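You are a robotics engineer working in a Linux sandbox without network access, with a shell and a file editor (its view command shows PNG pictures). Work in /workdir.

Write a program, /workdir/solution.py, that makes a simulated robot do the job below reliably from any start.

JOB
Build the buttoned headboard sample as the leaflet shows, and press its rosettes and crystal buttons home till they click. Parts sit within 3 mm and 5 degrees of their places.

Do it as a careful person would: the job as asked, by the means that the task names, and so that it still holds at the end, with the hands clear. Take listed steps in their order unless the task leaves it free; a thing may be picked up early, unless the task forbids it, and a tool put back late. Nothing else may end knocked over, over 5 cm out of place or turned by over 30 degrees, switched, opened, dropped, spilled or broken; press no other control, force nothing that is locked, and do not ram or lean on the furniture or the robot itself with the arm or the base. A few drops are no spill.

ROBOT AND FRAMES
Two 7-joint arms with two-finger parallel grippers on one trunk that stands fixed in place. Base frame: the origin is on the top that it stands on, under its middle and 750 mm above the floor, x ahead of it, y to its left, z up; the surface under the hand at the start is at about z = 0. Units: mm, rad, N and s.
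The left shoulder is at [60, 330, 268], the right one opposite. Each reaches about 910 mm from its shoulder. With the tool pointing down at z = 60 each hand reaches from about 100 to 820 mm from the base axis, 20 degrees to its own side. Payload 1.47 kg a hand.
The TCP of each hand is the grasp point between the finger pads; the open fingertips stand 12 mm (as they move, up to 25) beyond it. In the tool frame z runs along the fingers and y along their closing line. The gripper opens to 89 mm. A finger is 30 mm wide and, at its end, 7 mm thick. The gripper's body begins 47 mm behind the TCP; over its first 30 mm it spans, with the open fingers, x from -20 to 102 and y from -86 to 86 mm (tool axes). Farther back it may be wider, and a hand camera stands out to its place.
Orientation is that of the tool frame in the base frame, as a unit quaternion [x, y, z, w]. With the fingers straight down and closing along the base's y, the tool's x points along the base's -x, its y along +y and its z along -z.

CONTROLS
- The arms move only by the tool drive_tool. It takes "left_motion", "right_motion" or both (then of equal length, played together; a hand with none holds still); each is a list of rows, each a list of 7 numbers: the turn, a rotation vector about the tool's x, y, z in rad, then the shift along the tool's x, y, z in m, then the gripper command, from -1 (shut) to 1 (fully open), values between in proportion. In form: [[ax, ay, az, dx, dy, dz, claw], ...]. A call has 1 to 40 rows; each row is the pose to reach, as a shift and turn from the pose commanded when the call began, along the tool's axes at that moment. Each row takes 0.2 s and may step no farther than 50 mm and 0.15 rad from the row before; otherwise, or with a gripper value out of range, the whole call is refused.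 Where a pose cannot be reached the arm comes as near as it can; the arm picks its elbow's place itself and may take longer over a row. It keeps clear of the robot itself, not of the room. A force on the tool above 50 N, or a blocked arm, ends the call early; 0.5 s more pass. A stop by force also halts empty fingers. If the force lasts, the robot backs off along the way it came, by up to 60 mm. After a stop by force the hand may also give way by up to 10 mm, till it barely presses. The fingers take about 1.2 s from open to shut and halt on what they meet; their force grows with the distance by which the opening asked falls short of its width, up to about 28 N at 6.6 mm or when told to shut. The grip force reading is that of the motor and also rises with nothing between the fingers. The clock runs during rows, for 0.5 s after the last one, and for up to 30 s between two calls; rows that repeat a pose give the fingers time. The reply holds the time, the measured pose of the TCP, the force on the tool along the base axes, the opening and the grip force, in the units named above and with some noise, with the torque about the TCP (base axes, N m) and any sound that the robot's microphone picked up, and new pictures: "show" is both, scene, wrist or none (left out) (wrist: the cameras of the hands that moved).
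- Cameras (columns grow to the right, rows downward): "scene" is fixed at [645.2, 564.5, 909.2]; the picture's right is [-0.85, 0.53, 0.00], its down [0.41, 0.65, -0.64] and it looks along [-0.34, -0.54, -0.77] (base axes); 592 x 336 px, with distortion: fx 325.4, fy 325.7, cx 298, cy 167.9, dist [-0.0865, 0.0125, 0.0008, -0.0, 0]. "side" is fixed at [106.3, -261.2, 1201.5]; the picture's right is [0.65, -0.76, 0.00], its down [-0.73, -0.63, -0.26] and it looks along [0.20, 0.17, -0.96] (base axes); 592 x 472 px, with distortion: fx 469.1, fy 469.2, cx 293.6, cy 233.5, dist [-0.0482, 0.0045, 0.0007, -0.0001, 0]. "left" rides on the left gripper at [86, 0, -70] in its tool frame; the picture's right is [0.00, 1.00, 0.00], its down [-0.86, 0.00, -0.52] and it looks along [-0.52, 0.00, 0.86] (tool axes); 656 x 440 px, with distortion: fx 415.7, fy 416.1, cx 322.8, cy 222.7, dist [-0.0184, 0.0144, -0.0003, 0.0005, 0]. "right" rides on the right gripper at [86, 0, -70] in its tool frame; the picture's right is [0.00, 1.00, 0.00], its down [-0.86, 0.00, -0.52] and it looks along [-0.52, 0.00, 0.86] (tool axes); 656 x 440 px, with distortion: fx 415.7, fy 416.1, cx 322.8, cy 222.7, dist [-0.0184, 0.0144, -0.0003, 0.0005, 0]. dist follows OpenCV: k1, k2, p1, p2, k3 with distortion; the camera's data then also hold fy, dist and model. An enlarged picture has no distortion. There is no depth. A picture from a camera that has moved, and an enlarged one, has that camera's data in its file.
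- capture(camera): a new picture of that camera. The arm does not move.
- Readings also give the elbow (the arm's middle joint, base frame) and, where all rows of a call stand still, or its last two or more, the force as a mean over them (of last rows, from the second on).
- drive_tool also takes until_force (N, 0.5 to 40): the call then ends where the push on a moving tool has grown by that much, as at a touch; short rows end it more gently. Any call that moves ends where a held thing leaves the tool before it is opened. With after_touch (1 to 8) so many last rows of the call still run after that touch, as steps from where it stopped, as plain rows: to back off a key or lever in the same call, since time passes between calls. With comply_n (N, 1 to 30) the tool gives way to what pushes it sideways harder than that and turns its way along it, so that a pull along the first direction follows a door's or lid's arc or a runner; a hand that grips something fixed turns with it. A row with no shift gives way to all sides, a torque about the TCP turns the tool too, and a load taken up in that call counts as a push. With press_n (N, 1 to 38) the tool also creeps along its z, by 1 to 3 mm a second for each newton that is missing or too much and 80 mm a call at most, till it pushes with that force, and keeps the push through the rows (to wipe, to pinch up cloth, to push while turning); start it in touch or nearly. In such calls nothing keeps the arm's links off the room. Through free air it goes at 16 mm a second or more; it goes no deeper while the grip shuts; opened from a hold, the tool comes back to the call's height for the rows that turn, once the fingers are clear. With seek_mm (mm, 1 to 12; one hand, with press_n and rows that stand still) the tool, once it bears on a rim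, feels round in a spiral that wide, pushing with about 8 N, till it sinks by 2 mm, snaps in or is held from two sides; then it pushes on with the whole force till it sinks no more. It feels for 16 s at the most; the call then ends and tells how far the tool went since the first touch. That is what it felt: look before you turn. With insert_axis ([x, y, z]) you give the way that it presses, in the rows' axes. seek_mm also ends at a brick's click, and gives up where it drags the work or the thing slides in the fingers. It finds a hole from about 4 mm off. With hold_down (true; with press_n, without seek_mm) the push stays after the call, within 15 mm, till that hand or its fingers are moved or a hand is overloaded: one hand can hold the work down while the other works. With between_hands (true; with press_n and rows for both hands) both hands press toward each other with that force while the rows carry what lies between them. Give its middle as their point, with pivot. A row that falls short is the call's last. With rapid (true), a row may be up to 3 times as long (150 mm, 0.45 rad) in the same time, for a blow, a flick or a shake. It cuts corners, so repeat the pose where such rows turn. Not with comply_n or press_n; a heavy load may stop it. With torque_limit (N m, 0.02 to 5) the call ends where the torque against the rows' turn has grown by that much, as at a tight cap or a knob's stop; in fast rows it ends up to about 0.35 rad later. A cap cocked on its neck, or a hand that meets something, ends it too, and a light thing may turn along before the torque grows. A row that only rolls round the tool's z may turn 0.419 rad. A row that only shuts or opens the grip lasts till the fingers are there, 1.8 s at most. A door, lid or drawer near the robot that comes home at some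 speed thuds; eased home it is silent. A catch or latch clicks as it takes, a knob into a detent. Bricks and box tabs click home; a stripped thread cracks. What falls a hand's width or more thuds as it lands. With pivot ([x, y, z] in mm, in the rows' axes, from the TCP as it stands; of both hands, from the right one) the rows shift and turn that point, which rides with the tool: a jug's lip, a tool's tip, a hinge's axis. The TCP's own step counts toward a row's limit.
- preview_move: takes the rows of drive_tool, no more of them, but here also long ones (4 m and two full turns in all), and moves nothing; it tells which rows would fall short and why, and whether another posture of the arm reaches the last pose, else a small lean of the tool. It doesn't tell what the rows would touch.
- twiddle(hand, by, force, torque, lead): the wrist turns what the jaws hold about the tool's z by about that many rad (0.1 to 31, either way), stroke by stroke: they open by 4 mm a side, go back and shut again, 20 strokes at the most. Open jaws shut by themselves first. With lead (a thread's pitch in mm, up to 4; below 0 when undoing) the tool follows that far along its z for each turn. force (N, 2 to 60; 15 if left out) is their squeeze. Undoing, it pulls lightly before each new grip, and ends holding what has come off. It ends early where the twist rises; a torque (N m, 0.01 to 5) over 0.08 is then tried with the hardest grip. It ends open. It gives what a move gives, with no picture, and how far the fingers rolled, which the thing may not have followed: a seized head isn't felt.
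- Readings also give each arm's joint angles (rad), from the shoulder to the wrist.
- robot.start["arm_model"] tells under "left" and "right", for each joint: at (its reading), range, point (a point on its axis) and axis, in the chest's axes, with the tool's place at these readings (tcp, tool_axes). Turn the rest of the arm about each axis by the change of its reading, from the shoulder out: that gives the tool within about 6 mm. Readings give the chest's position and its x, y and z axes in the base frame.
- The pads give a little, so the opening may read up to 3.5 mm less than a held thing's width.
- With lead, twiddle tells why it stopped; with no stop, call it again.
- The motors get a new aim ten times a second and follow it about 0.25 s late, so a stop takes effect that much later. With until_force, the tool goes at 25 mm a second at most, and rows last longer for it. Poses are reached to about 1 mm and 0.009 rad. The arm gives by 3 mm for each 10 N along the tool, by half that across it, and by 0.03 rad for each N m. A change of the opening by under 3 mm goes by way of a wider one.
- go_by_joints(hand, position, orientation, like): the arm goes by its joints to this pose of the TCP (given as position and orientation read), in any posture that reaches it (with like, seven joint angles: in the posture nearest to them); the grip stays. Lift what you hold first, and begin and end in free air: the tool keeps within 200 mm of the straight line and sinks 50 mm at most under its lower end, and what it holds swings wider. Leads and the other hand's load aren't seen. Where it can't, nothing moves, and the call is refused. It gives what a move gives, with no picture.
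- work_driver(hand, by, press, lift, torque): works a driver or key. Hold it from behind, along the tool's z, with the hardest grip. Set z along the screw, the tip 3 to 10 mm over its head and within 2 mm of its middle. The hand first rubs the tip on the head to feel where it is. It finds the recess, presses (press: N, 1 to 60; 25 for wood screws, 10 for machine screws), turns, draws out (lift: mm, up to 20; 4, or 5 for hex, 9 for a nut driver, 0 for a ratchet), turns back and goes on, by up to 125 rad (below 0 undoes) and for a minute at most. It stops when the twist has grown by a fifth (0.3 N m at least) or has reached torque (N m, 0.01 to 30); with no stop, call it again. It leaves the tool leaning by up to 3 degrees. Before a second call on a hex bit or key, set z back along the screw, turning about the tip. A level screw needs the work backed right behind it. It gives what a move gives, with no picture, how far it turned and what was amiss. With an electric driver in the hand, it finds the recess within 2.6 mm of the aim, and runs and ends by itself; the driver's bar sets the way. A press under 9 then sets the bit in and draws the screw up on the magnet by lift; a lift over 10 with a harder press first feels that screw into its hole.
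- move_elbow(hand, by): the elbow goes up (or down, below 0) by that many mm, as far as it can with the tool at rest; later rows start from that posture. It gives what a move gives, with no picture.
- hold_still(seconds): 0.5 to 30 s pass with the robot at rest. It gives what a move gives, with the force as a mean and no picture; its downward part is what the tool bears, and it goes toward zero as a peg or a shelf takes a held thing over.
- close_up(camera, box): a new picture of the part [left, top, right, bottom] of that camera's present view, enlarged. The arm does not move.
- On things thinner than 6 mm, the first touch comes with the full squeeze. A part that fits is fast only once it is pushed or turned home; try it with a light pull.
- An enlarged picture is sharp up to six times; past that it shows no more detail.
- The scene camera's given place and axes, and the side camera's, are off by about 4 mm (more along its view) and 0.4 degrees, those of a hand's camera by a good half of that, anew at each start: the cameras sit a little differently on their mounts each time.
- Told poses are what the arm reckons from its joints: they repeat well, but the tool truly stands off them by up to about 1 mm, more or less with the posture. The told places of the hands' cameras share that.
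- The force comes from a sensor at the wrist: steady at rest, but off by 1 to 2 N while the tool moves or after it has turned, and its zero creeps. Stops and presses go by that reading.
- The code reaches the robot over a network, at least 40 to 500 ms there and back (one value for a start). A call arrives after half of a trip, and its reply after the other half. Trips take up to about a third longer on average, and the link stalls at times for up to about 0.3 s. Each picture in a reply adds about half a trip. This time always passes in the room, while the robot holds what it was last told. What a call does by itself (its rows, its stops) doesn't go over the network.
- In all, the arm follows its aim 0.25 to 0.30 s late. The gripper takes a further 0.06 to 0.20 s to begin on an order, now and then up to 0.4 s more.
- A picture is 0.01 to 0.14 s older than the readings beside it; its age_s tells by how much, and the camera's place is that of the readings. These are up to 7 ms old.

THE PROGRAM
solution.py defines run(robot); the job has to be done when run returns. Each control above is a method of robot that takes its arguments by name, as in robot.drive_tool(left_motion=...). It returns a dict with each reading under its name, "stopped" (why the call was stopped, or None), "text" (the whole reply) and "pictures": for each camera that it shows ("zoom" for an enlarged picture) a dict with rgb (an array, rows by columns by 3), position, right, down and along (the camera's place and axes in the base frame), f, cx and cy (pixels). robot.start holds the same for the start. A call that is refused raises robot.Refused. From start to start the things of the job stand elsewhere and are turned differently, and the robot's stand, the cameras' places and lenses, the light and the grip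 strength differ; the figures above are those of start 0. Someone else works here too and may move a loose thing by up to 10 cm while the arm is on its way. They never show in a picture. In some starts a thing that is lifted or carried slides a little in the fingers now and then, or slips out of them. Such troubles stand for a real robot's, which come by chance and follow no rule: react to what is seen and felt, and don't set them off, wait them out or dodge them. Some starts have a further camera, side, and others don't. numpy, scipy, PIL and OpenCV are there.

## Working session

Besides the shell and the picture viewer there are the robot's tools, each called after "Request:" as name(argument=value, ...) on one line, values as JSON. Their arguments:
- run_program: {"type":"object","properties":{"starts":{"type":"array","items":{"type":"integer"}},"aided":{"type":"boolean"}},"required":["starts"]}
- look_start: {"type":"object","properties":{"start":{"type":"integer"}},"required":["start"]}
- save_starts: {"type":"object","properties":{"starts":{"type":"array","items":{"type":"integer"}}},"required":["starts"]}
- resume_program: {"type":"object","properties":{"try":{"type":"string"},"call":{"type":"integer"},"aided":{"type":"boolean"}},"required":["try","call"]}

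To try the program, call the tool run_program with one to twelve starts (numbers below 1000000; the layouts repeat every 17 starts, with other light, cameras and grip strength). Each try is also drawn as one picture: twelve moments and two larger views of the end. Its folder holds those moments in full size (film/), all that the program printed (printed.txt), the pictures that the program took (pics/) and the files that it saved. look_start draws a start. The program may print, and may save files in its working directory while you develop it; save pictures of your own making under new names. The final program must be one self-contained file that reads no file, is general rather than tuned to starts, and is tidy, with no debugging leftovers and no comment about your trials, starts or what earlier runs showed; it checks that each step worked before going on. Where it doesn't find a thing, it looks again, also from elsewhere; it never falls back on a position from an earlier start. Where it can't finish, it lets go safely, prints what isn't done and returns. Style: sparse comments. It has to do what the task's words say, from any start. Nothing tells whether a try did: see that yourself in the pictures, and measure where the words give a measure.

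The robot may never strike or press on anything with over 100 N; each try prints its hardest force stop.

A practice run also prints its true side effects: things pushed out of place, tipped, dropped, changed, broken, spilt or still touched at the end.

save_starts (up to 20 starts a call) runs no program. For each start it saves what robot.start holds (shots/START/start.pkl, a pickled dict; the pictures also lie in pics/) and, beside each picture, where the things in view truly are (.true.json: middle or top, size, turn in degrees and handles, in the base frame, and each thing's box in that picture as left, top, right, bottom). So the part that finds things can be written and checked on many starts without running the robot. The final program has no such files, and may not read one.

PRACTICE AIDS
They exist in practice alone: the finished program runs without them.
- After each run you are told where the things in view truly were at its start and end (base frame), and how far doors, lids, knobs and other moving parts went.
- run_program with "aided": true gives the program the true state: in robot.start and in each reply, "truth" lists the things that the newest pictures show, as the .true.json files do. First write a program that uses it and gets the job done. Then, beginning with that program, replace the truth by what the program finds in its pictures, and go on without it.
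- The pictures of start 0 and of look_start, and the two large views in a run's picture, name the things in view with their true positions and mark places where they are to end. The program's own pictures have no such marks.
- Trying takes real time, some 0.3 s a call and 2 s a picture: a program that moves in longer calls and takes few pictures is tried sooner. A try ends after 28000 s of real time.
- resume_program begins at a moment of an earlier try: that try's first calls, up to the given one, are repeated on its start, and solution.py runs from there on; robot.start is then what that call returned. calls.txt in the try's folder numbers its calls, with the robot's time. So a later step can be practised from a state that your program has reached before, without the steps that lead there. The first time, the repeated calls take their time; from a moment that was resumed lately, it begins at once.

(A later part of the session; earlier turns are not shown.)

```bash
cd /workdir; for s in 24 28 25; do echo "=== $s"; sed -n '/FORCED/,$p' runs/021_start$s/trace.txt | grep -v -E 'step |refused|via |locate.*True|at grasp|in hand|fingers|track|HEARD snap|SETBACK|bed ' | cut -c1-210 | head -75; done
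```

```text
=== 24
[282] FORCED DROP rosette [342.1 275.7 171.3] f 0.74
[283] HEARD thud
rosette: the rosette slipped out
[293] survey 4
[293] board again [ 0.3 -0.7  0. ] share 0.72
[293] suspects rosette [(array([312. , 163.7,   9. ]), 0.76), (array([522. , 178.7,  27. ]), 0.52), (array([522. , 385.7,  27. ]), 0.48), (array([525. , 364.7,  27. ]), 0.48)]
[302]    round [318.  166.7  14. ] lean 86 match 0.171 share 0.65
[302]    round [314.  167.1  13.8] lean 95 match 0.182 share 0.56
[302]    round [315.4 167.4  16.5] lean 19 match 0.149 share 0.33
[302] study rosette [315.  166.7   9. ] 0.82 -> [318.  166.7  14. ] lean 1.46 low -0.8 score 0.49 True 4
Stopped: no hand gets at a rosette.
Not seated: 1 x rosette, 2 x pink pad, 2 x teal pad, 8 x button
cpu 59
=== 28
[187] FORCED DROP rail [ 353.2 -198.7  166.5] f 0.05
[188] HEARD thud
rail: the rail slipped out
[208] survey 8
[208] board again [ 0.4 -0.1  0. ] share 0.85
[208] suspects rail [(array([ 348.7, -195.8,    9. ]), 0.93)]
[217]    long [0.8, 0.79, 0.79] [1.0, 1.0, 1.0, 1.0]
[217] study rail [ 348.7 -195.8    9. ] 0.93 -> [ 349.6 -196.4    8.9] lean 0.02 low -0.5 score 0.80 True 4
[217] pick right rail [ 349.6 -196.4    8.9] cost 0.1 tilt 0.00 lean 0.00 32.0 48.0 [ 0.6 -0.4 -0.2  2.7 -0.1  0.9 -2.7]
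[241] insert rail off [ 0.7 -0.1] height -0.4 release -1.0 False
[246] inspect rail [-0.5  0.4 -1.4] [ 0.3 -4.9  0.2] share 0.91 []
[247] pick left rosette [373.2 642.3   9. ] cost 0.4 tilt 0.00 lean 0.00 28.0 44.0 [-1.  -0.   0.3  2.3  0.   0.9  0.8]
[271] insert rosette off [-0.4 -0.1] height 2.9 release 2.5 False
[278] press height 0.2 True ['snap']
[280] pick left rosette [509.4 637.    9. ] cost 0.1 tilt 0.00 lean 0.00 28.0 44.0 [-0.7  0.3  0.1  1.8 -0.   1.   1. ]
[301] insert rosette off [-0.4  1.1] height 2.3 release 2.5 False
[308] press height 0.4 True ['snap']
[310] pick left rosette [351.2 455.5   9. ] cost 0.1 tilt 0.00 lean 0.00 28.0 44.0 [-0.4 -0.4  0.   2.7  0.   0.9  1.2]
[333] insert rosette off [ 0.6 -0.9] height 10.4 release 2.5 True
[343] insert rosette off [ 1.4 -1.6] height 10.6 release 2.5 True
[355] insert rosette off [-0.6  1.4] height 2.7 release 2.5 False
[362] press height 0.5 True ['snap']
[364] pick left rosette [614.4 619.    9. ] cost 0.2 tilt 0.00 lean 0.00 28.0 44.0 [-0.5  0.6  0.   1.4 -0.   1.1  1.1]
[389] insert rosette off [0.1 0.9] height 3.0 release 2.5 False
[396] press height 0.4 True ['snap']
[398] pick left pink pad [648.6 510.3  12.5] cost 0.1 tilt 0.00 lean 0.00 56.0 72.0 [-0.3  0.6  0.   1.5 -0.   1.1  2.6]
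[420] insert pink pad off [0.6 0.1] height 9.5 release 9.5 False
[424] inspect pink pad [ 0.5 -0.6 -0.6] [ 5.2 -1.1 -6.6] share 0.89 []
[425] pick left pink pad [198.  457.2  12.5] cost 2.0 tilt 0.15 lean 0.00 56.0 72.0 [-0.4 -0.9 -0.2  2.9 -0.2  1.3 -0.5]
[445] insert pink pad off [-0.4  0.3] height 9.7 release 9.7 False
[449] inspect pink pad [-0.6  0.2 -0.6] [1.  0.  0.6] share 0.95 []
[450] pick left teal pad [454.9 474.7  12.5] cost 0.0 tilt 0.00 lean 0.00 56.0 72.0 [-0.5 -0.1  0.2  2.3  0.   0.9  1.2]
[461] FORCED DROP teal pad [449.6 225.4 160. ] f 1.00
teal pad: the teal pad slipped out
[478] survey 6
[478] board again [0.4 0.  0. ] share 0.64
[478] suspects teal pad [(array([449. , 224.4,  30.5]), 0.92)]
[489]    long [0.63, 0.64, 0.63] [1.0, 1.0, 1.0, 1.0]
[489] study teal pad [449.  224.4  30.5] 0.92 -> [450.2 224.9  31.2] lean 0.03 low 17.5 score 0.64 True 4
[497] press height 0.0 True []
[499] press height 0.2 False []
[501] pick left teal pad [243.5 643.1  12.5] cost 1.2 tilt 0.00 lean 0.00 56.0 72.0 [-1.1 -0.3  0.1  2.5  0.   0.9 -0.1]
[512] FORCED DROP teal pad [451.  225.9 160.2] f 1.00
teal pad: the teal pad slipped out
[529] survey 6
[529] board again [ 0.3 -0.4  0. ] share 0.64
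[529] suspects teal pad []
Stopped: no hand gets at a teal pad.
Not seated: 2 x teal pad, 8 x button
cpu 53
=== 25
[88] FORCED DROP stile [ 446.2 -330.8  159.4] f 0.22
[89] HEARD thud
stile: the stile slipped out
[109] survey 8
[109] board again [-1.5  1.   0. ] share 0.76
[109] suspects stile [(array([ 446. , -382.9,    9. ]), 0.95), (array([ 275. , -187.9,    9. ]), 0.42), (array([ 266. , -103.9,    9. ]), 0.36), (array([ 281. , -106.9,   45. ]), 0.35)]
[118]    long [0.5, 0.44, 0.45] [1.0, 1.0, 0.98, 1.0]
[118] study stile [ 446.  -382.9    9. ] 0.95 -> [ 446.3 -382.2    8.3] lean 0.01 low -1.0 score 0.50 True 4
[118] pick right stile [ 446.3 -382.2    8.3] cost 1.4 tilt 0.00 lean 0.00 32.0 48.0 [-0.1 -0.2 -0.   2.5 -0.   0.9 -0.3]
[142] insert stile off [-1.3  0.4] height -0.8 release -1.0 False
[147] inspect stile [-0.6 -0.7 -1.7] [-9.3  0.4  0.9] share 0.78 []
[148] pick right stile [ 470.2 -297.     9. ] cost 0.3 tilt 0.00 lean 0.00 32.0 43.0 [ 0.  -0.1  0.1  2.4  0.   0.9  0.2]
[162] FORCED DROP stile [ 484.1 -239.3  161.6] f 0.19
[163] HEARD thud
stile: the stile slipped out
[183] survey 8
[183] board again [ 0.5 -1.6  0. ] share 0.60
[183] suspects stile [(array([ 494.8, -222.5,   45. ]), 0.46), (array([ 269.8, -189.5,    9. ]), 0.42), (array([263.8, -57.5,   9. ]), 0.41), (array([ 590.8, -258.5,   45. ]), 0.31)]
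[192]    long [0.71, 0.72, 0.48] [0.5, 0.52, 0.49, 0.91]
[192] study stile [ 494.8 -222.5   45. ] 0.46 -> [ 482.6 -234.6   52.4] lean 0.06 low 36.1 score 0.51 True 4
[192] pick right stile [ 482.6 -234.6   52.4] cost 0.0 tilt 0.00 lean 0.00 32.0 48.0 [-0.  -0.   0.3  2.3  0.   0.9  0.3]
[219] insert stile off [-1.7 -0.9] height -0.6 release -1.0 False
[224] inspect stile [-0.5  0.5 -1. ] [-3.1 -0.7  2. ] share 0.77 []
[225] pick right rail [ 612.2 -432.     9. ] cost 0.0 tilt 0.00 lean 0.00 32.0 48.0 [-0.1  0.4 -0.1  1.8  0.   1.  -0.1]
[253] insert rail off [0.2 0. ] height 8.5 release -1.0 True
[267] insert rail off [-0.7  0.5] height 8.3 release -1.0 True
[286] insert rail off [ 0.2 -0.6] height 4.2 release -1.0 True
[306] insert rail off [0.5 0.3] height 4.7 release -1.0 True
rail: the rail won't go in
[315] set down rail [ 543.7 -389.    38.9] lean 0.03 slant 0.03
[335] survey 7
[335] board again [0.5 1.4 0. ] share 0.65
[335] suspects rail [(array([ 544.7, -388. ,    9. ]), 0.97), (array([ 274.7, -181. ,    9. ]), 0.47), (array([ 391.7, -316. ,    9. ]), 0.33)]
[344]    long [0.68, 0.66, 0.62] [1.0, 1.0, 1.0, 1.0]
[344] study rail [ 544.7 -388.     9. ] 0.97 -> [ 542.7 -388.1    9. ] lean 0.00 low -0.2 score 0.68 True 4
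[344] pick right rail [ 542.7 -388.1    9. ] cost 0.0 tilt 0.00 lean 0.00 32.0 48.0 [-0.3  0.1  0.2  2.1 -0.   0.9 -2.7]
[371] insert rail off [ 0.1 -0.3] height 3.3 release -1.0 True
[391] insert rail off [0.1 0.5] height 3.2 release -1.0 True
rail: the rail won't go in
[401] set down rail [ 543.7 -387.9   39.5] lean 0.04 slant 0.06
[425] survey 8
[425] board again [ 2.5 -1.8  0. ] share 0.60
[425] suspects rail [(array([ 541.7, -386.9,    9. ]), 0.97), (array([ 274.7, -173.9,    9. ]), 0.45), (array([ 277.7, -194.9,    9. ]), 0.45), (array([ 391.7, -317.9,    9. ]), 0.32)]
[434]    long [0.73, 0.64, 0.69] [1.0, 1.0, 1.0, 1.0]
[434] study rail [ 541.7 -386.9    9. ] 0.97 -> [ 542.8 -387.6    9.1] lean 0.01 low -0.3 score 0.73 True 4
[434] pick right rail [ 542.8 -387.6    9.1] cost 0.0 tilt 0.00 lean 0.00 32.0 48.0 [-0.2  0.1  0.1  2.1 -0.   0.9 -2.7]
[466] insert rail off [ 0.6 -0.3] height 3.3 release -1.0 True
[489] insert rail off [-0.3 -1.1] height 3.4 release -1.0 True
rail: the rail won't go in
[499] set down rail [ 543.5 -388.4   40. ] lean 0.04 slant 0.07
[521] survey 8
[521] board again [1.6 0.2 0. ] share 0.68
[521] suspects rail [(array([ 544.5, -387.4,    9. ]), 0.97), (array([ 274.5, -171.4,    9. ]), 0.48), (array([ 394.5, -318.4,    9. ]), 0.33), (array([ 265.5, -111.4,    9. ]), 0.3)]
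[530]    long [0.69, 0.65, 0.55] [1.0, 1.0, 1.0, 1.0]
[530] study rail [ 544.5 -387.4    9. ] 0.97 -> [ 543.8 -388.3    9. ] lean 0.02 low -0.7 score 0.69 True 4
[530] pick right rail [ 543.8 -388.3    9. ] cost 0.0 tilt 0.00 lean 0.00 32.0 48.0 [-0.3  0.1  0.2  2.1 -0.   0.9 -2.7]
[564] insert rail off [ 0.4 -0.8] height 3.6 release -1.0 True
[584] insert rail off [ 0.4 -0.5] height 3.8 release -1.0 True
rail: the rail won't go in
[594] set down rail [ 543.1 -388.1   39.5] lean 0.04 slant 0.06
[616] survey 8
[616] board again [-0.7 -0.6  0. ] share 0.69
[616] suspects rail [(array([ 544.1, -387.1,    9. ]), 0.97), (array([ 274.1, -183.1,    9. ]), 0.46), (array([ 391.1, -315.1,    9. ]), 0.34)]
[625]    long [0.68, 0.66, 0.66] [1.0, 1.0, 1.0, 1.0]
[625] study rail [ 544.1 -387.1    9. ] 0.97 -> [ 543.1 -387.6    8.8] lean 0.01 low -0.7 score 0.68 True 4
[625] pick right rail [ 543.1 -387.6    8.8] cost 0.0 tilt 0.00 lean 0.00 32.0 48.0 [-0.3  0.1  0.1  2.1 -0.   0.9 -2.7]
[656] insert rail off [0.5 0.2] height 2.9 release -1.0 True
[681] insert rail off [ 0.9 -0. ] height 3.5 release -1.0 True
rail: the rail won't go in
[691] set down rail [ 543.4 -388.5   39.7] lean 0.04 slant 0.06
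[713] survey 8
[713] board again [-1.   0.7  0. ] share 0.67
[713] suspects rail [(array([ 544.4, -387.5,    9. ]), 0.97), (array([ 274.4, -180.5,    9. ]), 0.48), (array([ 394.4, -318.5,    9. ]), 0.33), (array([ 265.4, -108.5,    9. ]), 0.3)]
[722]    long [0.72, 0.73, 0.55] [0.99, 1.0, 1.0, 1.0]
[722] study rail [ 544.4 -387.5    9. ] 0.97 -> [ 542.8 -387.9    8.7] lean 0.01 low -0.5 score 0.73 True 4
```

```bash
cd /workdir; grep -v -E 'step |refused|via ' runs/021_start26/trace.txt | cut -c1-230 | head -70; echo; sed -n '/^\[225\]/,/^\[400\]/p' runs/021_start25/trace.txt | cut -c1-170; tail -5 runs/021_start25/trace.txt; grep -n 'track' runs/021_start25/trace.txt | head -8; grep 'board \[' runs/021_start25/trace.txt
```

```text
[16] survey 6
[23] calibrated right [1.2 0.6 4.5] [-1.8 -0.1 -0.9] 0.10690526041360453
[31] calibrated left [-1.   1.7 -2.1] [ 1.7 -3.2 -1.3] 0.17418805619697833
[78] survey 22
[78] board [455.8  -2.1   0. ] 0.0651512237569671 leaflet [634.7 -21.7   0. ] holder [280.5 -20.   12.8]
[78] pick right stile [ 437.3 -263.3    9. ] cost 0.7 tilt 0.00 lean 0.00 32.0 43.0 [ 0.2 -0.2 -0.1  2.5 -0.   0.9  0.2]
[81] locate stile [ 437.8 -262.6    9. ] moved [0.5 0.7 0. ] score 0.84 alike 1.00 True
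[85] locate stile [ 436.9 -263.1    9. ] moved [-0.9 -0.6  0. ] score 0.78 alike 0.97 True
[87] locate stile [ 436.9 -262.6    9. ] moved [-0.   0.6  0. ] score 0.84 alike 1.00 True
[89] at grasp [ 0.2 -1.1  0.5]
[92] STOPPED drive_tool stopped in row 3 (right hand): the held thing left the tool; the commanded pose is now the measured one
stile: the stile slipped out
[92] SETBACK
[112] survey 8
[112] board again [-0.1  0.2  0. ] share 0.83
[112] suspects stile [(array([ 437.5, -240.5,    9. ]), 0.76), (array([275.5, -81.5,   9. ]), 0.43), (array([ 293.5, -162.5,    9. ]), 0.3)]
[121]    long [0.44, 0.55, 0.39] [0.72, 0.42, 0.19, 0.2]
[121] study stile [ 437.5 -240.5    9. ] 0.76 -> [ 434.9 -231.6   17.1] lean 0.45 low 1.3 score 0.31 True 4
[129]    long [0.5, 0.83, 0.36] [0.26, 0.2, 0.43, 0.2]
[129] study stile [275.5 -81.5   9. ] 0.43 -> [276.1 -30.4  10.8] lean 0.08 low -3.5 score 0.40 True 4
[137]    long [0.19, 0.2, 0.22] [0.14, 0.57, 0.4, 0.22]
[137] study stile [ 293.5 -162.5    9. ] 0.30 -> [ 278.8 -111.2   -0.4] lean 0.53 low -42.8 score 0.12 True 4
[137] pick right stile [ 436.  -246.3    9. ] cost 8.3 tilt 0.45 lean 0.00 32.0 38.0 [ 0.2  0.4 -0.1  1.7  0.1  1.5  0.1]
[140] locate stile [ 433.9 -246.1    9. ] moved [-2.2  0.1  0. ] score 0.48 alike 0.47 True
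[144] locate stile [ 436.6 -245.6    9. ] moved [2.7 0.5 0. ] score 0.41 alike 0.33 True
[146] locate stile [ 436.5 -238.     9. ] moved [-0.1  7.7  0. ] score 0.30 alike 0.37 False
stile: the stile isn't as it was
[146] SETBACK
[166] survey 8
[166] board again [0.1 0.  0. ] share 0.87
[166] suspects stile [(array([ 434.6, -241.6,    9. ]), 0.74), (array([269.6, -88.6,   9. ]), 0.39), (array([266.6, -52.6,   9. ]), 0.38), (array([ 350.6, -214.6,    9. ]), 0.31)]
[175]    long [0.43, 0.4, 0.38] [0.62, 0.7, 0.46, 0.38]
[175] study stile [ 434.6 -241.6    9. ] 0.74 -> [ 434.3 -234.9   22.8] lean 0.32 low 8.4 score 0.31 True 4
[183]    long [0.7, 0.75, 0.36] [0.25, 0.21, 0.44, 0.22]
[183] study stile [269.6 -88.6   9. ] 0.39 -> [274.6 -37.3  15.5] lean 0.10 low 4.8 score 0.36 True 4
[191]    long [0.81, 0.7, 0.27] [0.44, 0.24, 0.31, 0.31]
[191] study stile [266.6 -52.6   9. ] 0.38 -> [275.   -3.9  12.5] lean 0.04 low 1.2 score 0.45 True 4
[191]   found stile [ 432.7 -236.7    9. ] 0.31 True
Stopped: no hand gets at a stile.
Not seated: 2 x stile, 2 x rail, 4 x rosette, 2 x pink pad, 2 x teal pad, 8 x button
cpu 71

[225] pick right rail [ 612.2 -432.     9. ] cost 0.0 tilt 0.00 lean 0.00 32.0 48.0 [-0.1  0.4 -0.1  1.8  0.   1.  -0.1]
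[228] locate rail [ 611.8 -431.8    9. ] moved [-0.4  0.2  0. ] score 0.81 alike 1.00 True
[232] locate rail [ 611.5 -431.9    9. ] moved [-0.3 -0.1  0. ] score 0.77 alike 1.00 True
[234] locate rail [ 611.6 -431.7    9. ] moved [0.  0.3 0. ] score 0.78 alike 1.00 True
[235] at grasp [-0.2 -0.4 -0.6]
[238] via [ 504.3 -449.1  300. ]
[242]    fingers 0.87
[242] in hand rail (array([ 0. , -0.5,  0.2]), array([-0.5, -5.7,  1.1]))
[242] track [-0.3 -1.1  0.3] [-2.6  1.1  2.1] share 0.74 n 132
[250]       step 9.6 [ 540.8 -108.4] [-0.9 -0.6  3.7]
[251]       step 9.6 [ 540.8 -108.3] [-0.4 -1.1  3.7]
[252]       step 9.6 [ 540.8 -108.4] [0.7 0.9 4.7]
[253]       step 9.5 [ 540.9 -108.4] [-2.2 -1.7  7.6]
[253] insert rail off [0.2 0. ] height 8.5 release -1.0 True
[261]       step 11.8 [ 540.2 -108. ] [-2.  -1.2  0.7]
[262]       step 11.7 [ 540.2 -108. ] [-1.  -1.2  1.4]
[263]       step 10.8 [ 540.  -108.2] [1.6 1.6 1.2]
[264]       step 9.4 [ 539.9 -107.9] [1.  0.  1.5]
[265]       step 9.3 [ 540.  -107.9] [-2.1 -0.4  3.7]
[266]       step 9.3 [ 540.  -107.9] [-0.9  0.   4.8]
[267]       step 9.3 [ 540.  -107.9] [ 0.  -0.9  6.2]
[267] insert rail off [-0.7  0.5] height 8.3 release -1.0 True
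[275]       step 11.7 [ 540.8 -108.9] [-1.1 -0.2  1.8]
[276]       step 11.1 [ 540.7 -109. ] [0.2 0.2 2. ]
[277]       step 10.7 [ 540.8 -109. ] [-0.2  0.2  2.2]
[278]       step 10.4 [ 540.7 -109.1] [-0.6 -0.8  2. ]
[279]       step 9.5 [ 540.6 -108.8] [-0.3  0.2  2.4]
[280]       step 8.6 [ 540.8 -108.9] [-0.7  0.1  3.4]
[281]       step 8.5 [ 540.8 -108.9] [0.6 0.8 3.8]
[282]       step 7.7 [ 540.9 -108.9] [-1.1 -0.9  4.8]
[283]       step 7.3 [ 540.9 -108.9] [0.1 0.6 5.1]
[284]       step 6.2 [ 540.9 -108.6] [ 0.  -0.4  4.9]
[285]       step 5.7 [ 540.9 -108.6] [ 0.1 -0.2  4.7]
[286]       step 5.2 [ 540.9 -109. ] [-1.   0.1  6.3]
[286] insert rail off [ 0.2 -0.6] height 4.2 release -1.0 True
[287]    bed 5.4 [0.2 0. ] [-4.4  0.9  1.2] stopped in row 10 (right hand): the force on the tool changed by as much as was asked; the commanded pose now lies on the row'
[288]    bed 5.3 [0. 0.] [-1.9 -0.2  0.4] stopped in row 13 (right hand): the force on the tool changed by as much as was asked; the commanded pose now lies on the row's 
[289]    bed 6.7 [0.3 0.9] [-3.5 -2.9  1.2] stopped in row 13 (right hand): the force on the tool changed by as much as was asked; the commanded pose now lies on the row'
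[290]    bed 6.5 [0.1 0. ] [-3.4 -1.8  1.4] stopped in row 14 (right hand): the force on the tool changed by as much as was asked; the commanded pose now lies on the row'
[291]    bed 5.5 [-0.2  0. ] [-0.7 -0.6  0.4] stopped in row 16 (right hand): the force on the tool changed by as much as was asked; the commanded pose now lies on the ro
[295]    fingers 0.89
[295] in hand rail (array([ 0. , -0. , -0.3]), array([ -0. , -27.2,  -1.7]))
[295] track [-0.1  0.2  0.1] [-3.   1.2  0.8] share 0.74 n 133
[303]       step 5.8 [ 541.1 -108.3] [ 0.5 -0.6  3. ]
[304]       step 5.8 [ 541.  -108.4] [-0.5 -0.6  3.6]
[305]       step 5.7 [ 540.9 -108.4] [0.5 0.8 4.7]
[306]       step 5.7 [ 541.1 -108.4] [-1.4 -1.1  7.5]
[306] insert rail off [0.5 0.3] height 4.7 release -1.0 True
[307]    bed 5.8 [0.4 0. ] [-2.2 -1.1  1.7] stopped in row 13 (right hand): the force on the tool changed by as much as was asked; the commanded pose now lies on the row'
[308]    bed 5.8 [0.1 0. ] [-4.1 -0.2  0.4] stopped in row 12 (right hand): the force on the tool changed by as much as was asked; the commanded pose now lies on the row'
[309]    bed 6.3 [1.5 0.4] [-4.2 -1.5  0.8] stopped in row 14 (right hand): the force on the tool changed by as much as was asked; the commanded pose now lies on the row'
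[310]    bed 6.2 [ 0.1 -0.1] [-1.1 -0.8 -0.1] stopped in row 12 (right hand): the force on the tool changed by as much as was asked; the commanded pose now lies on the ro
[311]    bed 5.3 [-1.5 -0.1] [-0.4 -2.7  7.7] None
rail: the rail won't go in
[312] SETBACK
[315]    fingers 0.93
[315] in hand rail (array([-0. ,  0.1,  0.4]), array([  0.2, -22.8,  -0.9]))
[315] set down rail [ 543.7 -389.    38.9] lean 0.03 slant 0.03
[335] survey 7
[335] board again [0.5 1.4 0. ] share 0.65
[335] suspects rail [(array([ 544.7, -388. ,    9. ]), 0.97), (array([ 274.7, -181. ,    9. ]), 0.47), (array([ 391.7, -316. ,    9. ]), 0.33)]
[344]    long [0.68, 0.66, 0.62] [1.0, 1.0, 1.0, 1.0]
[344] study rail [ 544.7 -388.     9. ] 0.97 -> [ 542.7 -388.1    9. ] lean 0.00 low -0.2 score 0.68 True 4
[344] pick right rail [ 542.7 -388.1    9. ] cost 0.0 tilt 0.00 lean 0.00 32.0 48.0 [-0.3  0.1  0.2  2.1 -0.   0.9 -2.7]
[347] locate rail [ 542.4 -388.4    9. ] moved [-0.3 -0.3  0. ] score 0.81 alike 1.00 True
[351] locate rail [ 543.  -388.4    9. ] moved [ 0.6 -0.   0. ] score 0.78 alike 1.00 True
[353] locate rail [ 543.1 -388.2    9. ] moved [0.1 0.2 0. ] score 0.76 alike 1.00 True
[354] at grasp [ 0.5  0.1 -0.1]
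[357] via [ 562.2 -250.4  240. ]
[361]    fingers 0.86
[361] in hand rail (array([-0. , -0.5,  1.5]), array([-0.5, 12.9, -0.8]))
[361] track [ 0.7 -0.2  0.1] [ 0.1  0.9 -3. ] share 0.70 n 137
[369]       step 4.4 [ 540.7 -108.2] [0.7 0.5 3.6]
[370]       step 4.4 [ 540.7 -108.2] [0.9 0.4 3.9]
[371]       step 4.3 [ 540.9 -108. ] [-0.3 -1.1  6. ]
[371] insert rail off [ 0.1 -0.3] height 3.3 release -1.0 True
[372]    bed 4.4 [0.7 0.3] [-2.6 -0.3  1.1] stopped in row 12 (right hand): the force on the tool changed by as much as was asked; the commanded pose now lies on the row'
[373]    bed 4.4 [0.2 0. ] [-3.7  0.8  0.7] stopped in row 12 (right hand): the force on the tool changed by as much as was asked; the commanded pose now lies on the row'
[374]    bed 4.7 [1.8 0.6] [-4.6 -1.2  0.9] stopped in row 13 (right hand): the force on the tool changed by as much as was asked; the commanded pose now lies on the row'
[375]    bed 4.8 [0.6 0. ] [-4.1  0.4 -0.8] stopped in row 12 (right hand): the force on the tool changed by as much as was asked; the commanded pose now lies on the row'
[376]    bed 4.3 [0.4 0. ] [-4.8 -1.7  7.7] None
[380]    fingers 0.87
[380] in hand rail (array([-0. ,  0. , -0.3]), array([ 0.1, 41.1,  0.2]))
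[380] track [2.8 0.3 0.2] [-0.  -1.2 -0. ] share 0.70 n 187
[388]       step 4.6 [ 543.8 -108. ] [ 0.3 -1.   3.3]
[389]       step 4.2 [ 543.4 -107.8] [ 0.3 -1.   3.7]
[390]       step 4.2 [ 543.5 -107.8] [-0.2  0.1  5. ]
[391]       step 4.2 [ 543.7 -107.8] [-1.2 -0.3  7. ]
[391] insert rail off [0.1 0.5] height 3.2 release -1.0 True
[392]    bed 4.4 [ 0.7 -0.3] [-0.5  0.6  0.9] stopped in row 13 (right hand): the force on the tool changed by as much as was asked; the commanded pose now lies on the ro
[393]    bed 4.5 [ 0.3 -0.7] [-4.6  0.7  1.2] stopped in row 12 (right hand): the force on the tool changed by as much as was asked; the commanded pose now lies on the ro
[394]    bed 4.3 [0.9 0.2] [-3.8 -0.7  0.3] stopped in row 12 (right hand): the force on the tool changed by as much as was asked; the commanded pose now lies on the row'
[395]    bed 4.2 [2.  0.3] [-4.6  0.4  1.1] stopped in row 12 (right hand): the force on the tool changed by as much as was asked; the commanded pose now lies on the row'
[396]    bed 4.0 [-0.4 -0.5] [-2.7 -0.9  7.8] None
rail: the rail won't go in
[397] SETBACK
[397] via [ 561.8 -251.8  240. ]
[401]    fingers 0.89
[401] in hand rail (array([-0. ,  0.1, -0.6]), array([ 0. , 48. , -0.7]))
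[401] set down rail [ 543.7 -387.9   39.5] lean 0.04 slant 0.06
[425] survey 8
[425] board again [ 2.5 -1.8  0. ] share 0.60
[425] suspects rail [(array([ 541.7, -386.9,    9. ]), 0.97), (array([ 274.7, -173.9,    9. ]), 0.45), (array([ 277.7, -194.9,    9. ]), 0.45), (array([ 391.7, -317.9,   
[434]    long [0.73, 0.64, 0.69] [1.0, 1.0, 1.0, 1.0]
[434] study rail [ 541.7 -386.9    9. ] 0.97 -> [ 542.8 -387.6    9.1] lean 0.01 low -0.3 score 0.73 True 4
[434] pick right rail [ 542.8 -387.6    9.1] cost 0.0 tilt 0.00 lean 0.00 32.0 48.0 [-0.2  0.1  0.1  2.1 -0.   0.9 -2.7]
[437] locate rail [ 541.9 -387.3    9.1] moved [-0.8  0.3  0. ] score 0.82 alike 1.00 True
[441] locate rail [ 543.3 -387.8    9.1] moved [ 1.4 -0.5  0. ] score 0.72 alike 1.00 True
[443] locate rail [ 543.1 -388.1    9.1] moved [-0.2 -0.3  0. ] score 0.85 alike 1.00 True
[444] at grasp [-0.3  0.4  0.7]
[447] via [ 504.3 -210.9  300. ]
[451]    fingers 0.84
[451] in hand rail (array([ 0. , -0.4,  1.6]), array([-0.4, 17.7,  0.3]))
[451] track [0.3 1.4 0.2] [ 2.1  0.4 -0.3] share 0.69 n 132
[459]       step 15.2 [ 547.1 -107.3] [-0.2 -0.2  0.4]
[460]       step 14.4 [ 546.9 -107.3] [ 0.  -0.1  0.1]
[461]       step 13.5 [ 546.9 -107.3] [0.  0.2 0.3]
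[462]       step 12.0 [ 546.9 -107.6] [ 0.  -0.1  0.1]
[464]       step 4.3 [ 547.1 -107.6] [-0.3 -0.2  3.3]
[465]       step 4.3 [ 547.1 -107.7] [0.2 0.2 3.4]
[466]       step 4.3 [ 547.1 -107.6] [-1.2  0.   5.7]
[466] insert rail off [ 0.6 -0.3] height 3.3 release -1.0 True
[467]    bed 4.3 [ 0.3 -0.1] [-2.7 -0.8  2.4] stopped in row 11 (right hand): the force on the tool changed by as much as was asked; the commanded pose now lies on the ro
[468]    bed 4.4 [ 0.4 -0.4] [-3.   0.2  1.5] stopped in row 11 (right hand): the force on the tool changed by as much as was asked; the commanded pose now lies on the ro
[469]    bed 4.3 [0.4 0.6] [-1.1  0.3  1. ] stopped in row 11 (right hand): the force on the tool changed by as much as was asked; the commanded pose now lies on the row'
[470]    bed 4.4 [ 0.1 -0.5] [-3.3  0.8  1.5] stopped in row 12 (right hand): the force on the tool changed by as much as was asked; the commanded pose now lies on the ro
[471]    bed 4.4 [-0.9  0. ] [-1.7  0.5  6.8] None
[475]    fingers 0.92
[475] in hand rail (array([-0. , -0. , -0.2]), array([ 0. , 61.4,  1.1]))
[475] track [ 0.2 -0.5 -0.1] [ 0.6  0.  -2.8] share 0.73 n 172
[483]       step 8.6 [ 546.5 -109.3] [-0.6  0.1  1.5]
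[484]       step 8.1 [ 546.6 -109.2] [-0.1 -2.1  2.6]
[485]       step 7.8 [ 546.4 -109.3] [ 1.2 -1.   3.7]
[486]       step 5.2 [ 546.3 -110. ] [-0.6  1.1  2.7]
[487]       step 4.5 [ 546.6 -110.2] [-0.8 -1.2  3.5]
[488]       step 4.5 [ 546.4 -110.2] [1.5 0.9 3.2]
[489]       step 4.4 [ 546.4 -110.3] [-1.1  0.   5.6]
[489] insert rail off [-0.3 -1.1] height 3.4 release -1.0 True
[490]    bed 4.5 [0.9 0.1] [-0.8 -0.5  1. ] stopped in row 12 (right hand): the force on the tool changed by as much as was asked; the commanded pose now lies on the row'
[491]    bed 4.7 [0.3 0.4] [-4.   0.3  0.5] stopped in row 13 (right hand): the force on the tool changed by as much as was asked; the commanded pose now lies on the row'
[492]    bed 4.8 [1.3 0.5] [-4.2 -1.1  0.9] stopped in row 14 (right hand): the force on the tool changed by as much as was asked; the commanded pose now lies on the row'
[493]    bed 4.8 [0.9 0. ] [-4.6  0.3  1. ] stopped in row 13 (right hand): the force on the tool changed by as much as was asked; the commanded pose now lies on the row'
[494]    bed 4.3 [ 0.  -0.2] [-2.4 -0.8  7. ] None
rail: the rail won't go in
[495] SETBACK
[495] via [ 562.7 -253.6  240. ]
[499]    fingers 0.86
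[499] in hand rail (array([-0.1,  0.1, -0.9]), array([-0.1, 40.8, -2.9]))
[499] set down rail [ 543.5 -388.4   40. ] lean 0.04 slant 0.07
[521] survey 8
[521] board again [1.6 0.2 0. ] share 0.68
[521] suspects rail [(array([ 544.5, -387.4,    9. ]), 0.97), (array([ 274.5, -171.4,    9. ]), 0.48), (array([ 394.5, -318.4,    9. ]), 0.33), (array([ 265.5, -111.4,   
[530]    long [0.69, 0.65, 0.55] [1.0, 1.0, 1.0, 1.0]
[530] study rail [ 544.5 -387.4    9. ] 0.97 -> [ 543.8 -388.3    9. ] lean 0.02 low -0.7 score 0.69 True 4
[530] pick right rail [ 543.8 -388.3    9. ] cost 0.0 tilt 0.00 lean 0.00 32.0 48.0 [-0.3  0.1  0.2  2.1 -0.   0.9 -2.7]
[533] locate rail [ 542.9 -388.2    9. ] moved [-0.9  0.2  0. ] score 0.83 alike 1.00 True
[537] locate rail [ 544.1 -388.5    9. ] moved [ 1.2 -0.3  0. ] score 0.71 alike 1.00 True
[539] locate rail [ 544.1 -388.5    9. ] moved [-0.1 -0.1  0. ] score 0.81 alike 1.00 True
< truncated lines 201-249 >
... 0.1]
[638] via [ 504.3 -210.9  300. ]
[642]    fingers 0.84
[642] in hand rail (array([ 0. , -0.5,  1.1]), array([-0.5, 13.3,  0.7]))
[642] track [0.7 0.  0.3] [ 0.4  0.1 -2.9] share 0.75 n 137
[650]       step 8.1 [ 549.4 -108.9] [-0.3  0.2  0.9]
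[651]       step 7.5 [ 549.3 -108.9] [-0.2 -0.8  3.2]
[652]       step 7.0 [ 549.1 -108.7] [0.7 0.3 3.1]
[653]       step 5.5 [ 549.  -108.6] [0.1 0.1 3.1]
[654]       step 5.1 [ 549.  -108.7] [0.1 0.6 3.3]
[655]       step 4.0 [ 549.3 -108.8] [-0.3 -0.7  5.1]
[656]       step 3.9 [ 549.3 -108.8] [-1.3 -0.2  6. ]
[656] insert rail off [0.5 0.2] height 2.9 release -1.0 True
[657]    bed 4.0 [ 0.5 -0.1] [-3. -1.  2.] stopped in row 11 (right hand): the force on the tool changed by as much as was asked; the commanded pose now lies on the row's
[658]    bed 4.0 [ 0.  -0.3] [-1.   0.  -0.1] stopped in row 12 (right hand): the force on the tool changed by as much as was asked; the commanded pose now lies on the ro
[659]    bed 5.4 [0.3 0.5] [-3.8 -3.2  1.4] stopped in row 13 (right hand): the force on the tool changed by as much as was asked; the commanded pose now lies on the row'
[660]    bed 5.2 [0.1 0. ] [-4.3 -1.8  2.1] stopped in row 12 (right hand): the force on the tool changed by as much as was asked; the commanded pose now lies on the row'
[661]    bed 4.4 [-0.1  0. ] [-4.7 -4.7  6.9] None
[665]    fingers 0.83
[665] in hand rail (array([-0. , -0. , -0.4]), array([-0. , 49.9, -1.6]))
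[665] track [ 0.4  0.4 -0.2] [-1.2 -0.2  0.1] share 0.69 n 175
[673]       step 8.2 [ 548.9 -109.4] [0.1 0.6 0.6]
[674]       step 8.0 [ 549.  -109.4] [0.3 0.6 0.6]
[675]       step 7.6 [ 550.  -109.1] [-0.9  0.4  3.7]
[676]       step 6.9 [ 549.7 -109.1] [ 1.  -1.5  3.6]
[677]       step 5.5 [ 549.7 -109.2] [ 0.8 -0.3  3.7]
[678]       step 4.6 [ 550.  -109.4] [-1.3 -0.3  3.5]
[679]       step 4.6 [ 550.  -109.5] [-0.6  0.2  4. ]
[680]       step 4.5 [ 549.8 -109.6] [0.3 0.7 5.1]
[681]       step 4.5 [ 550.1 -109.5] [-2.1 -1.5  7.4]
[681] insert rail off [ 0.9 -0. ] height 3.5 release -1.0 True
[682]    bed 4.5 [0. 0.] [-1.4 -1.   1.8] stopped in row 12 (right hand): the force on the tool changed by as much as was asked; the commanded pose now lies on the row's 
[683]    bed 4.6 [0.1 0.1] [-3.7 -0.9  1.1] stopped in row 12 (right hand): the force on the tool changed by as much as was asked; the commanded pose now lies on the row'
[684]    bed 5.0 [1.6 1.1] [-3.7 -1.7  2. ] stopped in row 14 (right hand): the force on the tool changed by as much as was asked; the commanded pose now lies on the row'
[685]    bed 4.9 [0.1 0. ] [-1.6 -0.8  0.5] stopped in row 12 (right hand): the force on the tool changed by as much as was asked; the commanded pose now lies on the row'
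[686]    bed 4.6 [-1.6 -0.1] [ 1.  -0.9  5.4] None
rail: the rail won't go in
[687] SETBACK
[687] via [ 563.4 -252.6  240. ]
[691]    fingers 0.95
[691] in hand rail (array([-0.1,  0.1, -0.8]), array([ 0.1, 34.4, -0.7]))
[691] set down rail [ 543.4 -388.5   39.7] lean 0.04 slant 0.06
[713] survey 8
[713] board again [-1.   0.7  0. ] share 0.67
[713] suspects rail [(array([ 544.4, -387.5,    9. ]), 0.97), (array([ 274.4, -180.5,    9. ]), 0.48), (array([ 394.4, -318.5,    9. ]), 0.33), (array([ 265.4, -108.5,   
[722]    long [0.72, 0.73, 0.55] [0.99, 1.0, 1.0, 1.0]
[722] study rail [ 544.4 -387.5    9. ] 0.97 -> [ 542.8 -387.9    8.7] lean 0.01 low -0.5 score 0.73 True 4
[722] pick right rail [ 542.8 -387.9    8.7] cost 0.0 tilt 0.00 lean 0.00 32.0 48.0 [-0.3  0.1  0.2  2.1 -0.   0.9 -2.7]
[725] locate rail [ 542.6 -388.3    8.7] moved [-0.1 -0.4  0. ] score 0.83 alike 1.00 True
[729] locate rail [ 543.2 -388.6    8.7] moved [ 0.5 -0.3  0. ] score 0.74 alike 0.99 True
[731] locate rail [ 543.2 -388.5    8.7] moved [0.1 0.1 0. ] score 0.89 alike 1.00 True
[734] at grasp [0.3 0.1 0.6]
[737] via [ 565.6 -251.1  320. ]
[741]    fingers 0.85
[741] in hand rail (array([-0. , -0.5,  1.4]), array([-0.5, 15.1,  0.6]))
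[741] track [ 0.8  0.  -0.1] [ 1.8 -0.3 -0.6] share 0.74 n 132
[745]       step 4.4 [ 549.4 -107.8] [ 0.1 -2.5  3.1]
[746]       step 4.3 [ 549.3 -107.8] [-1.2 -2.3  5.5]
[747]       step 4.3 [ 549.  -107.8] [ 0.3 -0.5  4.5]
[748]       step 4.3 [ 549.1 -107.8] [-1.8 -1.1  6.9]
[748] insert rail off [ 0.2 -0.2] height 3.3 release -1.0 True
[749]    bed 4.3 [ 0.6 -0.1] [-2.3 -1.   2.2] stopped in row 12 (right hand): the force on the tool changed by as much as was asked; the commanded pose now lies on the ro
[750]    bed 4.8 [ 0.2 -0.6] [-2.8  1.7 -1. ] stopped in row 12 (right hand): the force on the tool changed by as much as was asked; the commanded pose now lies on the ro
[751]    bed 4.5 [1.7 0.5] [-4.5 -0.5  1.2] stopped in row 14 (right hand): the force on the tool changed by as much as was asked; the commanded pose now lies on the row'
[752]    bed 4.3 [ 0.9 -0.1] [-4.5  0.7  1. ] stopped in row 13 (right hand): the force on the tool changed by as much as was asked; the commanded pose now lies on the ro
[753]    bed 4.2 [ 0.1 -0.5] [-5.2 -1.5  7.9] None
[757]    fingers 0.88
[757] in hand rail (array([-0. ,  0. , -0.5]), array([ 0., 52., -0.]))
[757] track [ 2.6 -0.3  0.1] [-2.5  0.7 -1.4] share 0.76 n 180
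[765]       step 6.5 [ 552.5 -109. ] [0.  0.  1.5]
[766]       step 5.9 [ 552.5 -109.2] [-0.5  0.4  3. ]
[767]       step 5.4 [ 551.7 -109.5] [0.9 0.6 2.9]
[768]       step 4.7 [ 552.4 -108.8] [-0.5 -0.8  3. ]
[769]       step 4.6 [ 552.5 -109. ] [-0.1 -0.5  3.6]
[770]       step 4.6 [ 552.6 -108.9] [-1.4 -0.7  5.5]
[771]       step 4.6 [ 552.5 -108.9] [-0.6 -0.9  6.5]
[771] insert rail off [ 1.  -0.1] height 3.6 release -1.0 True
[772]    bed 4.6 [-0.1 -0.4] [-0.6  0.   1.3] stopped in row 12 (right hand): the force on the tool changed by as much as was asked; the commanded pose now lies on the ro
[773]    bed 4.6 [ 0.1 -0.2] [-4.6  0.5  0.8] stopped in row 13 (right hand): the force on the tool changed by as much as was asked; the commanded pose now lies on the ro
[774]    bed 4.7 [1.4 0.9] [-4.3 -0.8  0.9] stopped in row 14 (right hand): the force on the tool changed by as much as was asked; the commanded pose now lies on the row'
[775]    bed 5.4 [ 1.5 -0.4] [-1.6  1.1 -0.2] stopped in row 12 (right hand): the force on the tool changed by as much as was asked; the commanded pose now lies on the ro
[776]    bed 4.3 [-0.3  0. ] [-2.2 -1.   8.6] None
rail: the rail won't go in
[777] SETBACK
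[777] via [ 565.7 -253.1  240. ]
[781]    fingers 0.90
[781] in hand rail (array([-0. ,  0.1, -0.7]), array([-0. , 46.1, -1.6]))
[781] set down rail [ 543.8 -387.4   40.5] lean 0.05 slant 0.07
[803] survey 8
[803] board again [ 2.   0.1 -0. ] share 0.69
[803] suspects rail [(array([ 544.8, -386.4,    9. ]), 0.97), (array([ 274.8, -179.4,    9. ]), 0.44), (array([ 391.8, -317.4,    9. ]), 0.32)]
[812]    long [0.64, 0.64, 0.6] [1.0, 1.0, 1.0, 1.0]
[812] study rail [ 544.8 -386.4    9. ] 0.97 -> [ 543.2 -387.     8.9] lean 0.05 low -1.0 score 0.64 True 4
[812] pick right rail [ 543.2 -387.     8.9] cost 0.0 tilt 0.00 lean 0.00 32.0 48.0 [-0.3  0.1  0.2  2.1 -0.   0.9 -2.7]
[815] locate rail [ 543.3 -387.3    8.9] moved [ 0.1 -0.3  0. ] score 0.85 alike 1.00 True
[819] locate rail [ 544.1 -387.4    8.9] moved [ 0.7 -0.1  0. ] score 0.75 alike 0.99 True
[821] locate rail [ 544.  -387.4    8.9] moved [-0. -0.  0.] score 0.82 alike 1.00 True
[822] at grasp [-0.2 -0.1  0.8]
[825] via [ 568.9 -251.3  320. ]
[829]    fingers 0.86
[829] in hand rail (array([-0. , -0.5,  1.5]), array([-0.5, 11.7, -1. ]))
[829] track [ 0.6  0.1 -0. ] [ 1.6 -0.8 -2.6] share 0.80 n 133
[837]       step 4.5 [ 554.1 -107.3] [ 0.4 -1.4  3.3]
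[838]       step 4.5 [ 554.1 -107.3] [ 0.2 -1.3  3.4]
[839]       step 4.5 [ 554.1 -107.3] [-0.7 -0.3  5.1]
[840]       step 4.4 [ 554.2 -107.3] [-1.5 -0.7  6.9]
[840] insert rail off [ 0.1 -0. ] height 3.4 release -1.0 True
[841]    bed 4.5 [ 0.7 -0.8] [-1.   0.4  1.5] stopped in row 11 (right hand): the force on the tool changed by as much as was asked; the commanded pose now lies on the ro
[842]    bed 4.6 [ 0.4 -0.5] [-3.1  1.3  1.7] stopped in row 12 (right hand): the force on the tool changed by as much as was asked; the commanded pose now lies on the ro
[843]    bed 4.6 [0.2 0. ] [-5.7 -1.   3.1] stopped in row 13 (right hand): the force on the tool changed by as much as was asked; the commanded pose now lies on the row'
[844]    bed 4.6 [0.2 0. ] [-0.8  0.7  0.9] stopped in row 12 (right hand): the force on the tool changed by as much as was asked; the commanded pose now lies on the row'
[845]    bed 4.3 [-1.3  0.1] [ 0.5 -1.6  5.5] None
[849]    fingers 0.88
[849] in hand rail (array([0. , 0. , 1.7]), array([ 0. , 50.1,  1.2]))
[849] track [-1.1 -0.7 -0. ] [-1.3  0.6 -2.2] share 0.72 n 171
[857]       step 4.8 [ 553.3 -109.5] [-0.3  0.7  3.4]
[858]       step 4.7 [ 553.3 -109.4] [-0.4 -0.6  4. ]
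[859]       step 4.7 [ 553.4 -109.4] [-1.5 -0.9  5.9]
[859] insert rail off [ 0.4 -0.3] height 3.7 release -1.0 True
[860]    bed 4.8 [ 0.5 -0.1] [-0.7  0.3  1.3] stopped in row 12 (right hand): the force on the tool changed by as much as was asked; the commanded pose now lies on the ro
[861]    bed 4.9 [0.3 0.2] [-4.1 -0.6  0.8] stopped in row 13 (right hand): the force on the tool changed by as much as was asked; the commanded pose now lies on the row'
[862]    bed 5.2 [0.9 0.6] [-4.2 -1.3  0.3] stopped in row 13 (right hand): the force on the tool changed by as much as was asked; the commanded pose now lies on the row'
[863]    bed 5.5 [ 0.8 -0.2] [-4.  -0.6 -0.7] stopped in row 12 (right hand): the force on the tool changed by as much as was asked; the commanded pose now lies on the ro
[864]    bed 4.7 [ 0.4 -0.1] [-4.6 -1.4  7.5] None
rail: the rail won't go in
[865] SETBACK
[865] via [ 566.9 -253.6  320. ]
[869]    fingers 0.85
[869] in hand rail (array([-0. ,  0.1, -0.6]), array([-0. , 30.3, -1.8]))
[869] set down rail [ 544.5 -389.2   40.2] lean 0.02 slant 0.07
[891] survey 8
[891] board again [1.4 0.1 0. ] share 0.67
[891] suspects rail [(array([ 545.5, -388.2,    9. ]), 0.97), (array([ 272.5, -166.2,    9. ]), 0.47), (array([ 275.5, -187.2,    9. ]), 0.47), (array([ 392.5, -319.2,   
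[900]    long [0.63, 0.63, 0.38] [1.0, 1.0, 1.0, 1.0]
[900] study rail [ 545.5 -388.2    9. ] 0.97 -> [ 544.2 -388.3    9. ] lean 0.03 low -0.6 score 0.63 True 4
[900] pick right rail [ 544.2 -388.3    9. ] cost 0.0 tilt 0.00 lean 0.00 32.0 48.0 [-0.3  0.1  0.2  2.1 -0.   0.9 -2.7]
[903] locate rail [ 543.6 -388.4    9. ] moved [-0.6 -0.1  0. ] score 0.80 alike 1.00 True
[907] locate rail [ 544.4 -388.4    9. ] moved [ 0.9 -0.   0. ] score 0.76 alike 1.00 True
[909] locate rail [ 544.4 -388.4    9. ] moved [-0. -0.  0.] score 0.80 alike 1.00 True
[910] at grasp [-0.2  0.2 -0.5]
[913] via [ 569.3 -251.6  320. ]
[917]    fingers 0.85
[917] in hand rail (array([-0. , -0.4,  1.2]), array([-0.4, 11.7, -1.6]))
[917] track [0.8 0.1 0.2] [-1.1 -0.3 -1.4] share 0.79 n 137
[925]       step 8.0 [ 555.4 -107.7] [0.5 0.2 0.5]
[926]       step 7.3 [ 555.4 -107.7] [0.2 0.6 1.7]
[927]       step 6.7 [ 555.5 -107.8] [ 0.5 -1.7  2.2]
[928]       step 5.9 [ 555.7 -107.9] [-2.4 -2.   4.2]
[929]       step 4.5 [ 555.6 -108.1] [ 0.2 -0.5  2.9]
[930]       step 4.2 [ 555.6 -108.5] [-0.6  1.9  2.9]
[931]       step 4.2 [ 555.7 -108.6] [-1.5 -0.4  5.2]
[932]       step 4.1 [ 555.7 -108.6] [-0.3 -0.3  6.1]
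[932] insert rail off [ 0.5 -0.8] height 3.1 release -1.0 True
[933]    bed 4.2 [0.2 0. ] [-1.2 -0.6  1.4] stopped in row 11 (right hand): the force on the tool changed by as much as was asked; the commanded pose now lies on the row'
[934]    bed 4.9 [0.4 0. ] [-4.2  0.6 -0.9] stopped in row 12 (right hand): the force on the tool changed by as much as was asked; the commanded pose now lies on the row'
[935]    bed 4.9 [0.9 0.2] [-3.7 -0.8  0.2] stopped in row 13 (right hand): the force on the tool changed by as much as was asked; the commanded pose now lies on the row'
[936]    bed 4.2 [1.7 0.1] [-4.6 -0.3  0. ] stopped in row 13 (right hand): the force on the tool changed by as much as was asked; the commanded pose now lies on the row'
[937]    bed 4.0 [-0.7  0. ] [-1.8 -0.8  6.6] None
[941]    fingers 0.89
[941] in hand rail (array([-0. , -0.1, -0.4]), array([-0.1, 51.4, -0.5]))
[941] track [2.7 0.3 0.1] [-1.9  2.5 -4. ] share 0.73 n 183
[946]       step 4.9 [ 558.7 -109.1] [ 0.1 -1.5  3. ]
[947]       step 4.9 [ 558.  -109.1] [0.8 0.2 3. ]
[948]       step 4.9 [ 558.  -109.1] [-0.6 -0.4  5.3]
[949]       step 4.8 [ 558.2 -109.1] [-1.4  0.2  6.8]
[949] insert rail off [ 0.3 -0.2] height 3.8 release -1.0 True
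[950]    bed 4.8 [0.5 0. ] [-2.1 -1.2  3.2] stopped in row 13 (right hand): the force on the tool changed by as much as was asked; the commanded pose now lies on the row'
[951]    bed 4.6 [ 0.3 -0.5] [-3.3  0.6  1. ] stopped in row 13 (right hand): the force on the tool changed by as much as was asked; the commanded pose now lies on the ro
[952]    bed 4.8 [0.8 0.5] [-4.1 -1.2  1.7] stopped in row 13 (right hand): the force on the tool changed by as much as was asked; the commanded pose now lies on the row'
[953]    bed 4.9 [ 1.2 -0.1] [-4.4  0.1  1.1] stopped in row 12 (right hand): the force on the tool changed by as much as was asked; the commanded pose now lies on the ro
[954]    bed 4.8 [ 0.  -0.4] [-4.8 -1.6  8.3] None
rail: the rail won't go in
[955] SETBACK
[955] via [ 569.3 -254.2  320. ]
[959]    fingers 0.91
[959] in hand rail (array([-0. ,  0.1, -0.6]), array([ 0.1, 36. ,  0.4]))
[959] set down rail [ 544.  -388.    39.2] lean 0.04 slant 0.06
[983] survey 8
[983] board again [ 2.2 -1.   0. ] share 0.57
[983] suspects rail [(array([ 545., -390.,    9.]), 0.97), (array([ 272., -195.,    9.]), 0.45), (array([ 395., -318.,    9.]), 0.31)]
[992]    long [0.71, 0.7, 0.63] [1.0, 1.0, 1.0, 0.99]
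[992] study rail [ 545. -390.    9.] 0.97 -> [ 543.2 -388.     8.9] lean 0.01 low -0.6 score 0.71 True 4
Stopped: a rail can't be seated.
Not seated: 2 x rail, 4 x rosette, 2 x pink pad, 2 x teal pad, 8 x button
cpu 87
[992]    long [0.71, 0.7, 0.63] [1.0, 1.0, 1.0, 0.99]
[992] study rail [ 545. -390.    9.] 0.97 -> [ 543.2 -388.     8.9] lean 0.01 low -0.6 score 0.71 True 4
Stopped: a rail can't be seated.
Not seated: 2 x rail, 4 x rosette, 2 x pink pad, 2 x teal pad, 8 x button
cpu 87
29:[134] track [0.1 1.  0. ] [-0.5  0.9 -2.1] share 0.77 n 131
36:[147] track [ 0.1 -0.3  0.6] [-1.2  0.1  1.7] share 0.69 n 181
59:[208] track [-0.1  1.4  0.7] [-1.5  2.   2.6] share 0.77 n 134
65:[224] track [-0.1  0.1  0.5] [ 0.7  1.8 -0.6] share 0.70 n 185
75:[242] track [-0.3 -1.1  0.3] [-2.6  1.1  2.1] share 0.74 n 132
109:[295] track [-0.1  0.2  0.1] [-3.   1.2  0.8] share 0.74 n 133
138:[361] track [ 0.7 -0.2  0.1] [ 0.1  0.9 -3. ] share 0.70 n 137
150:[380] track [2.8 0.3 0.2] [-0.  -1.2 -0. ] share 0.70 n 187
[74] board [ 441.8 -106.8    0. ] -0.02180186901975571 leaflet [623.6 -77.7   0. ] holder [ 279.3 -120.1   12.8]
```

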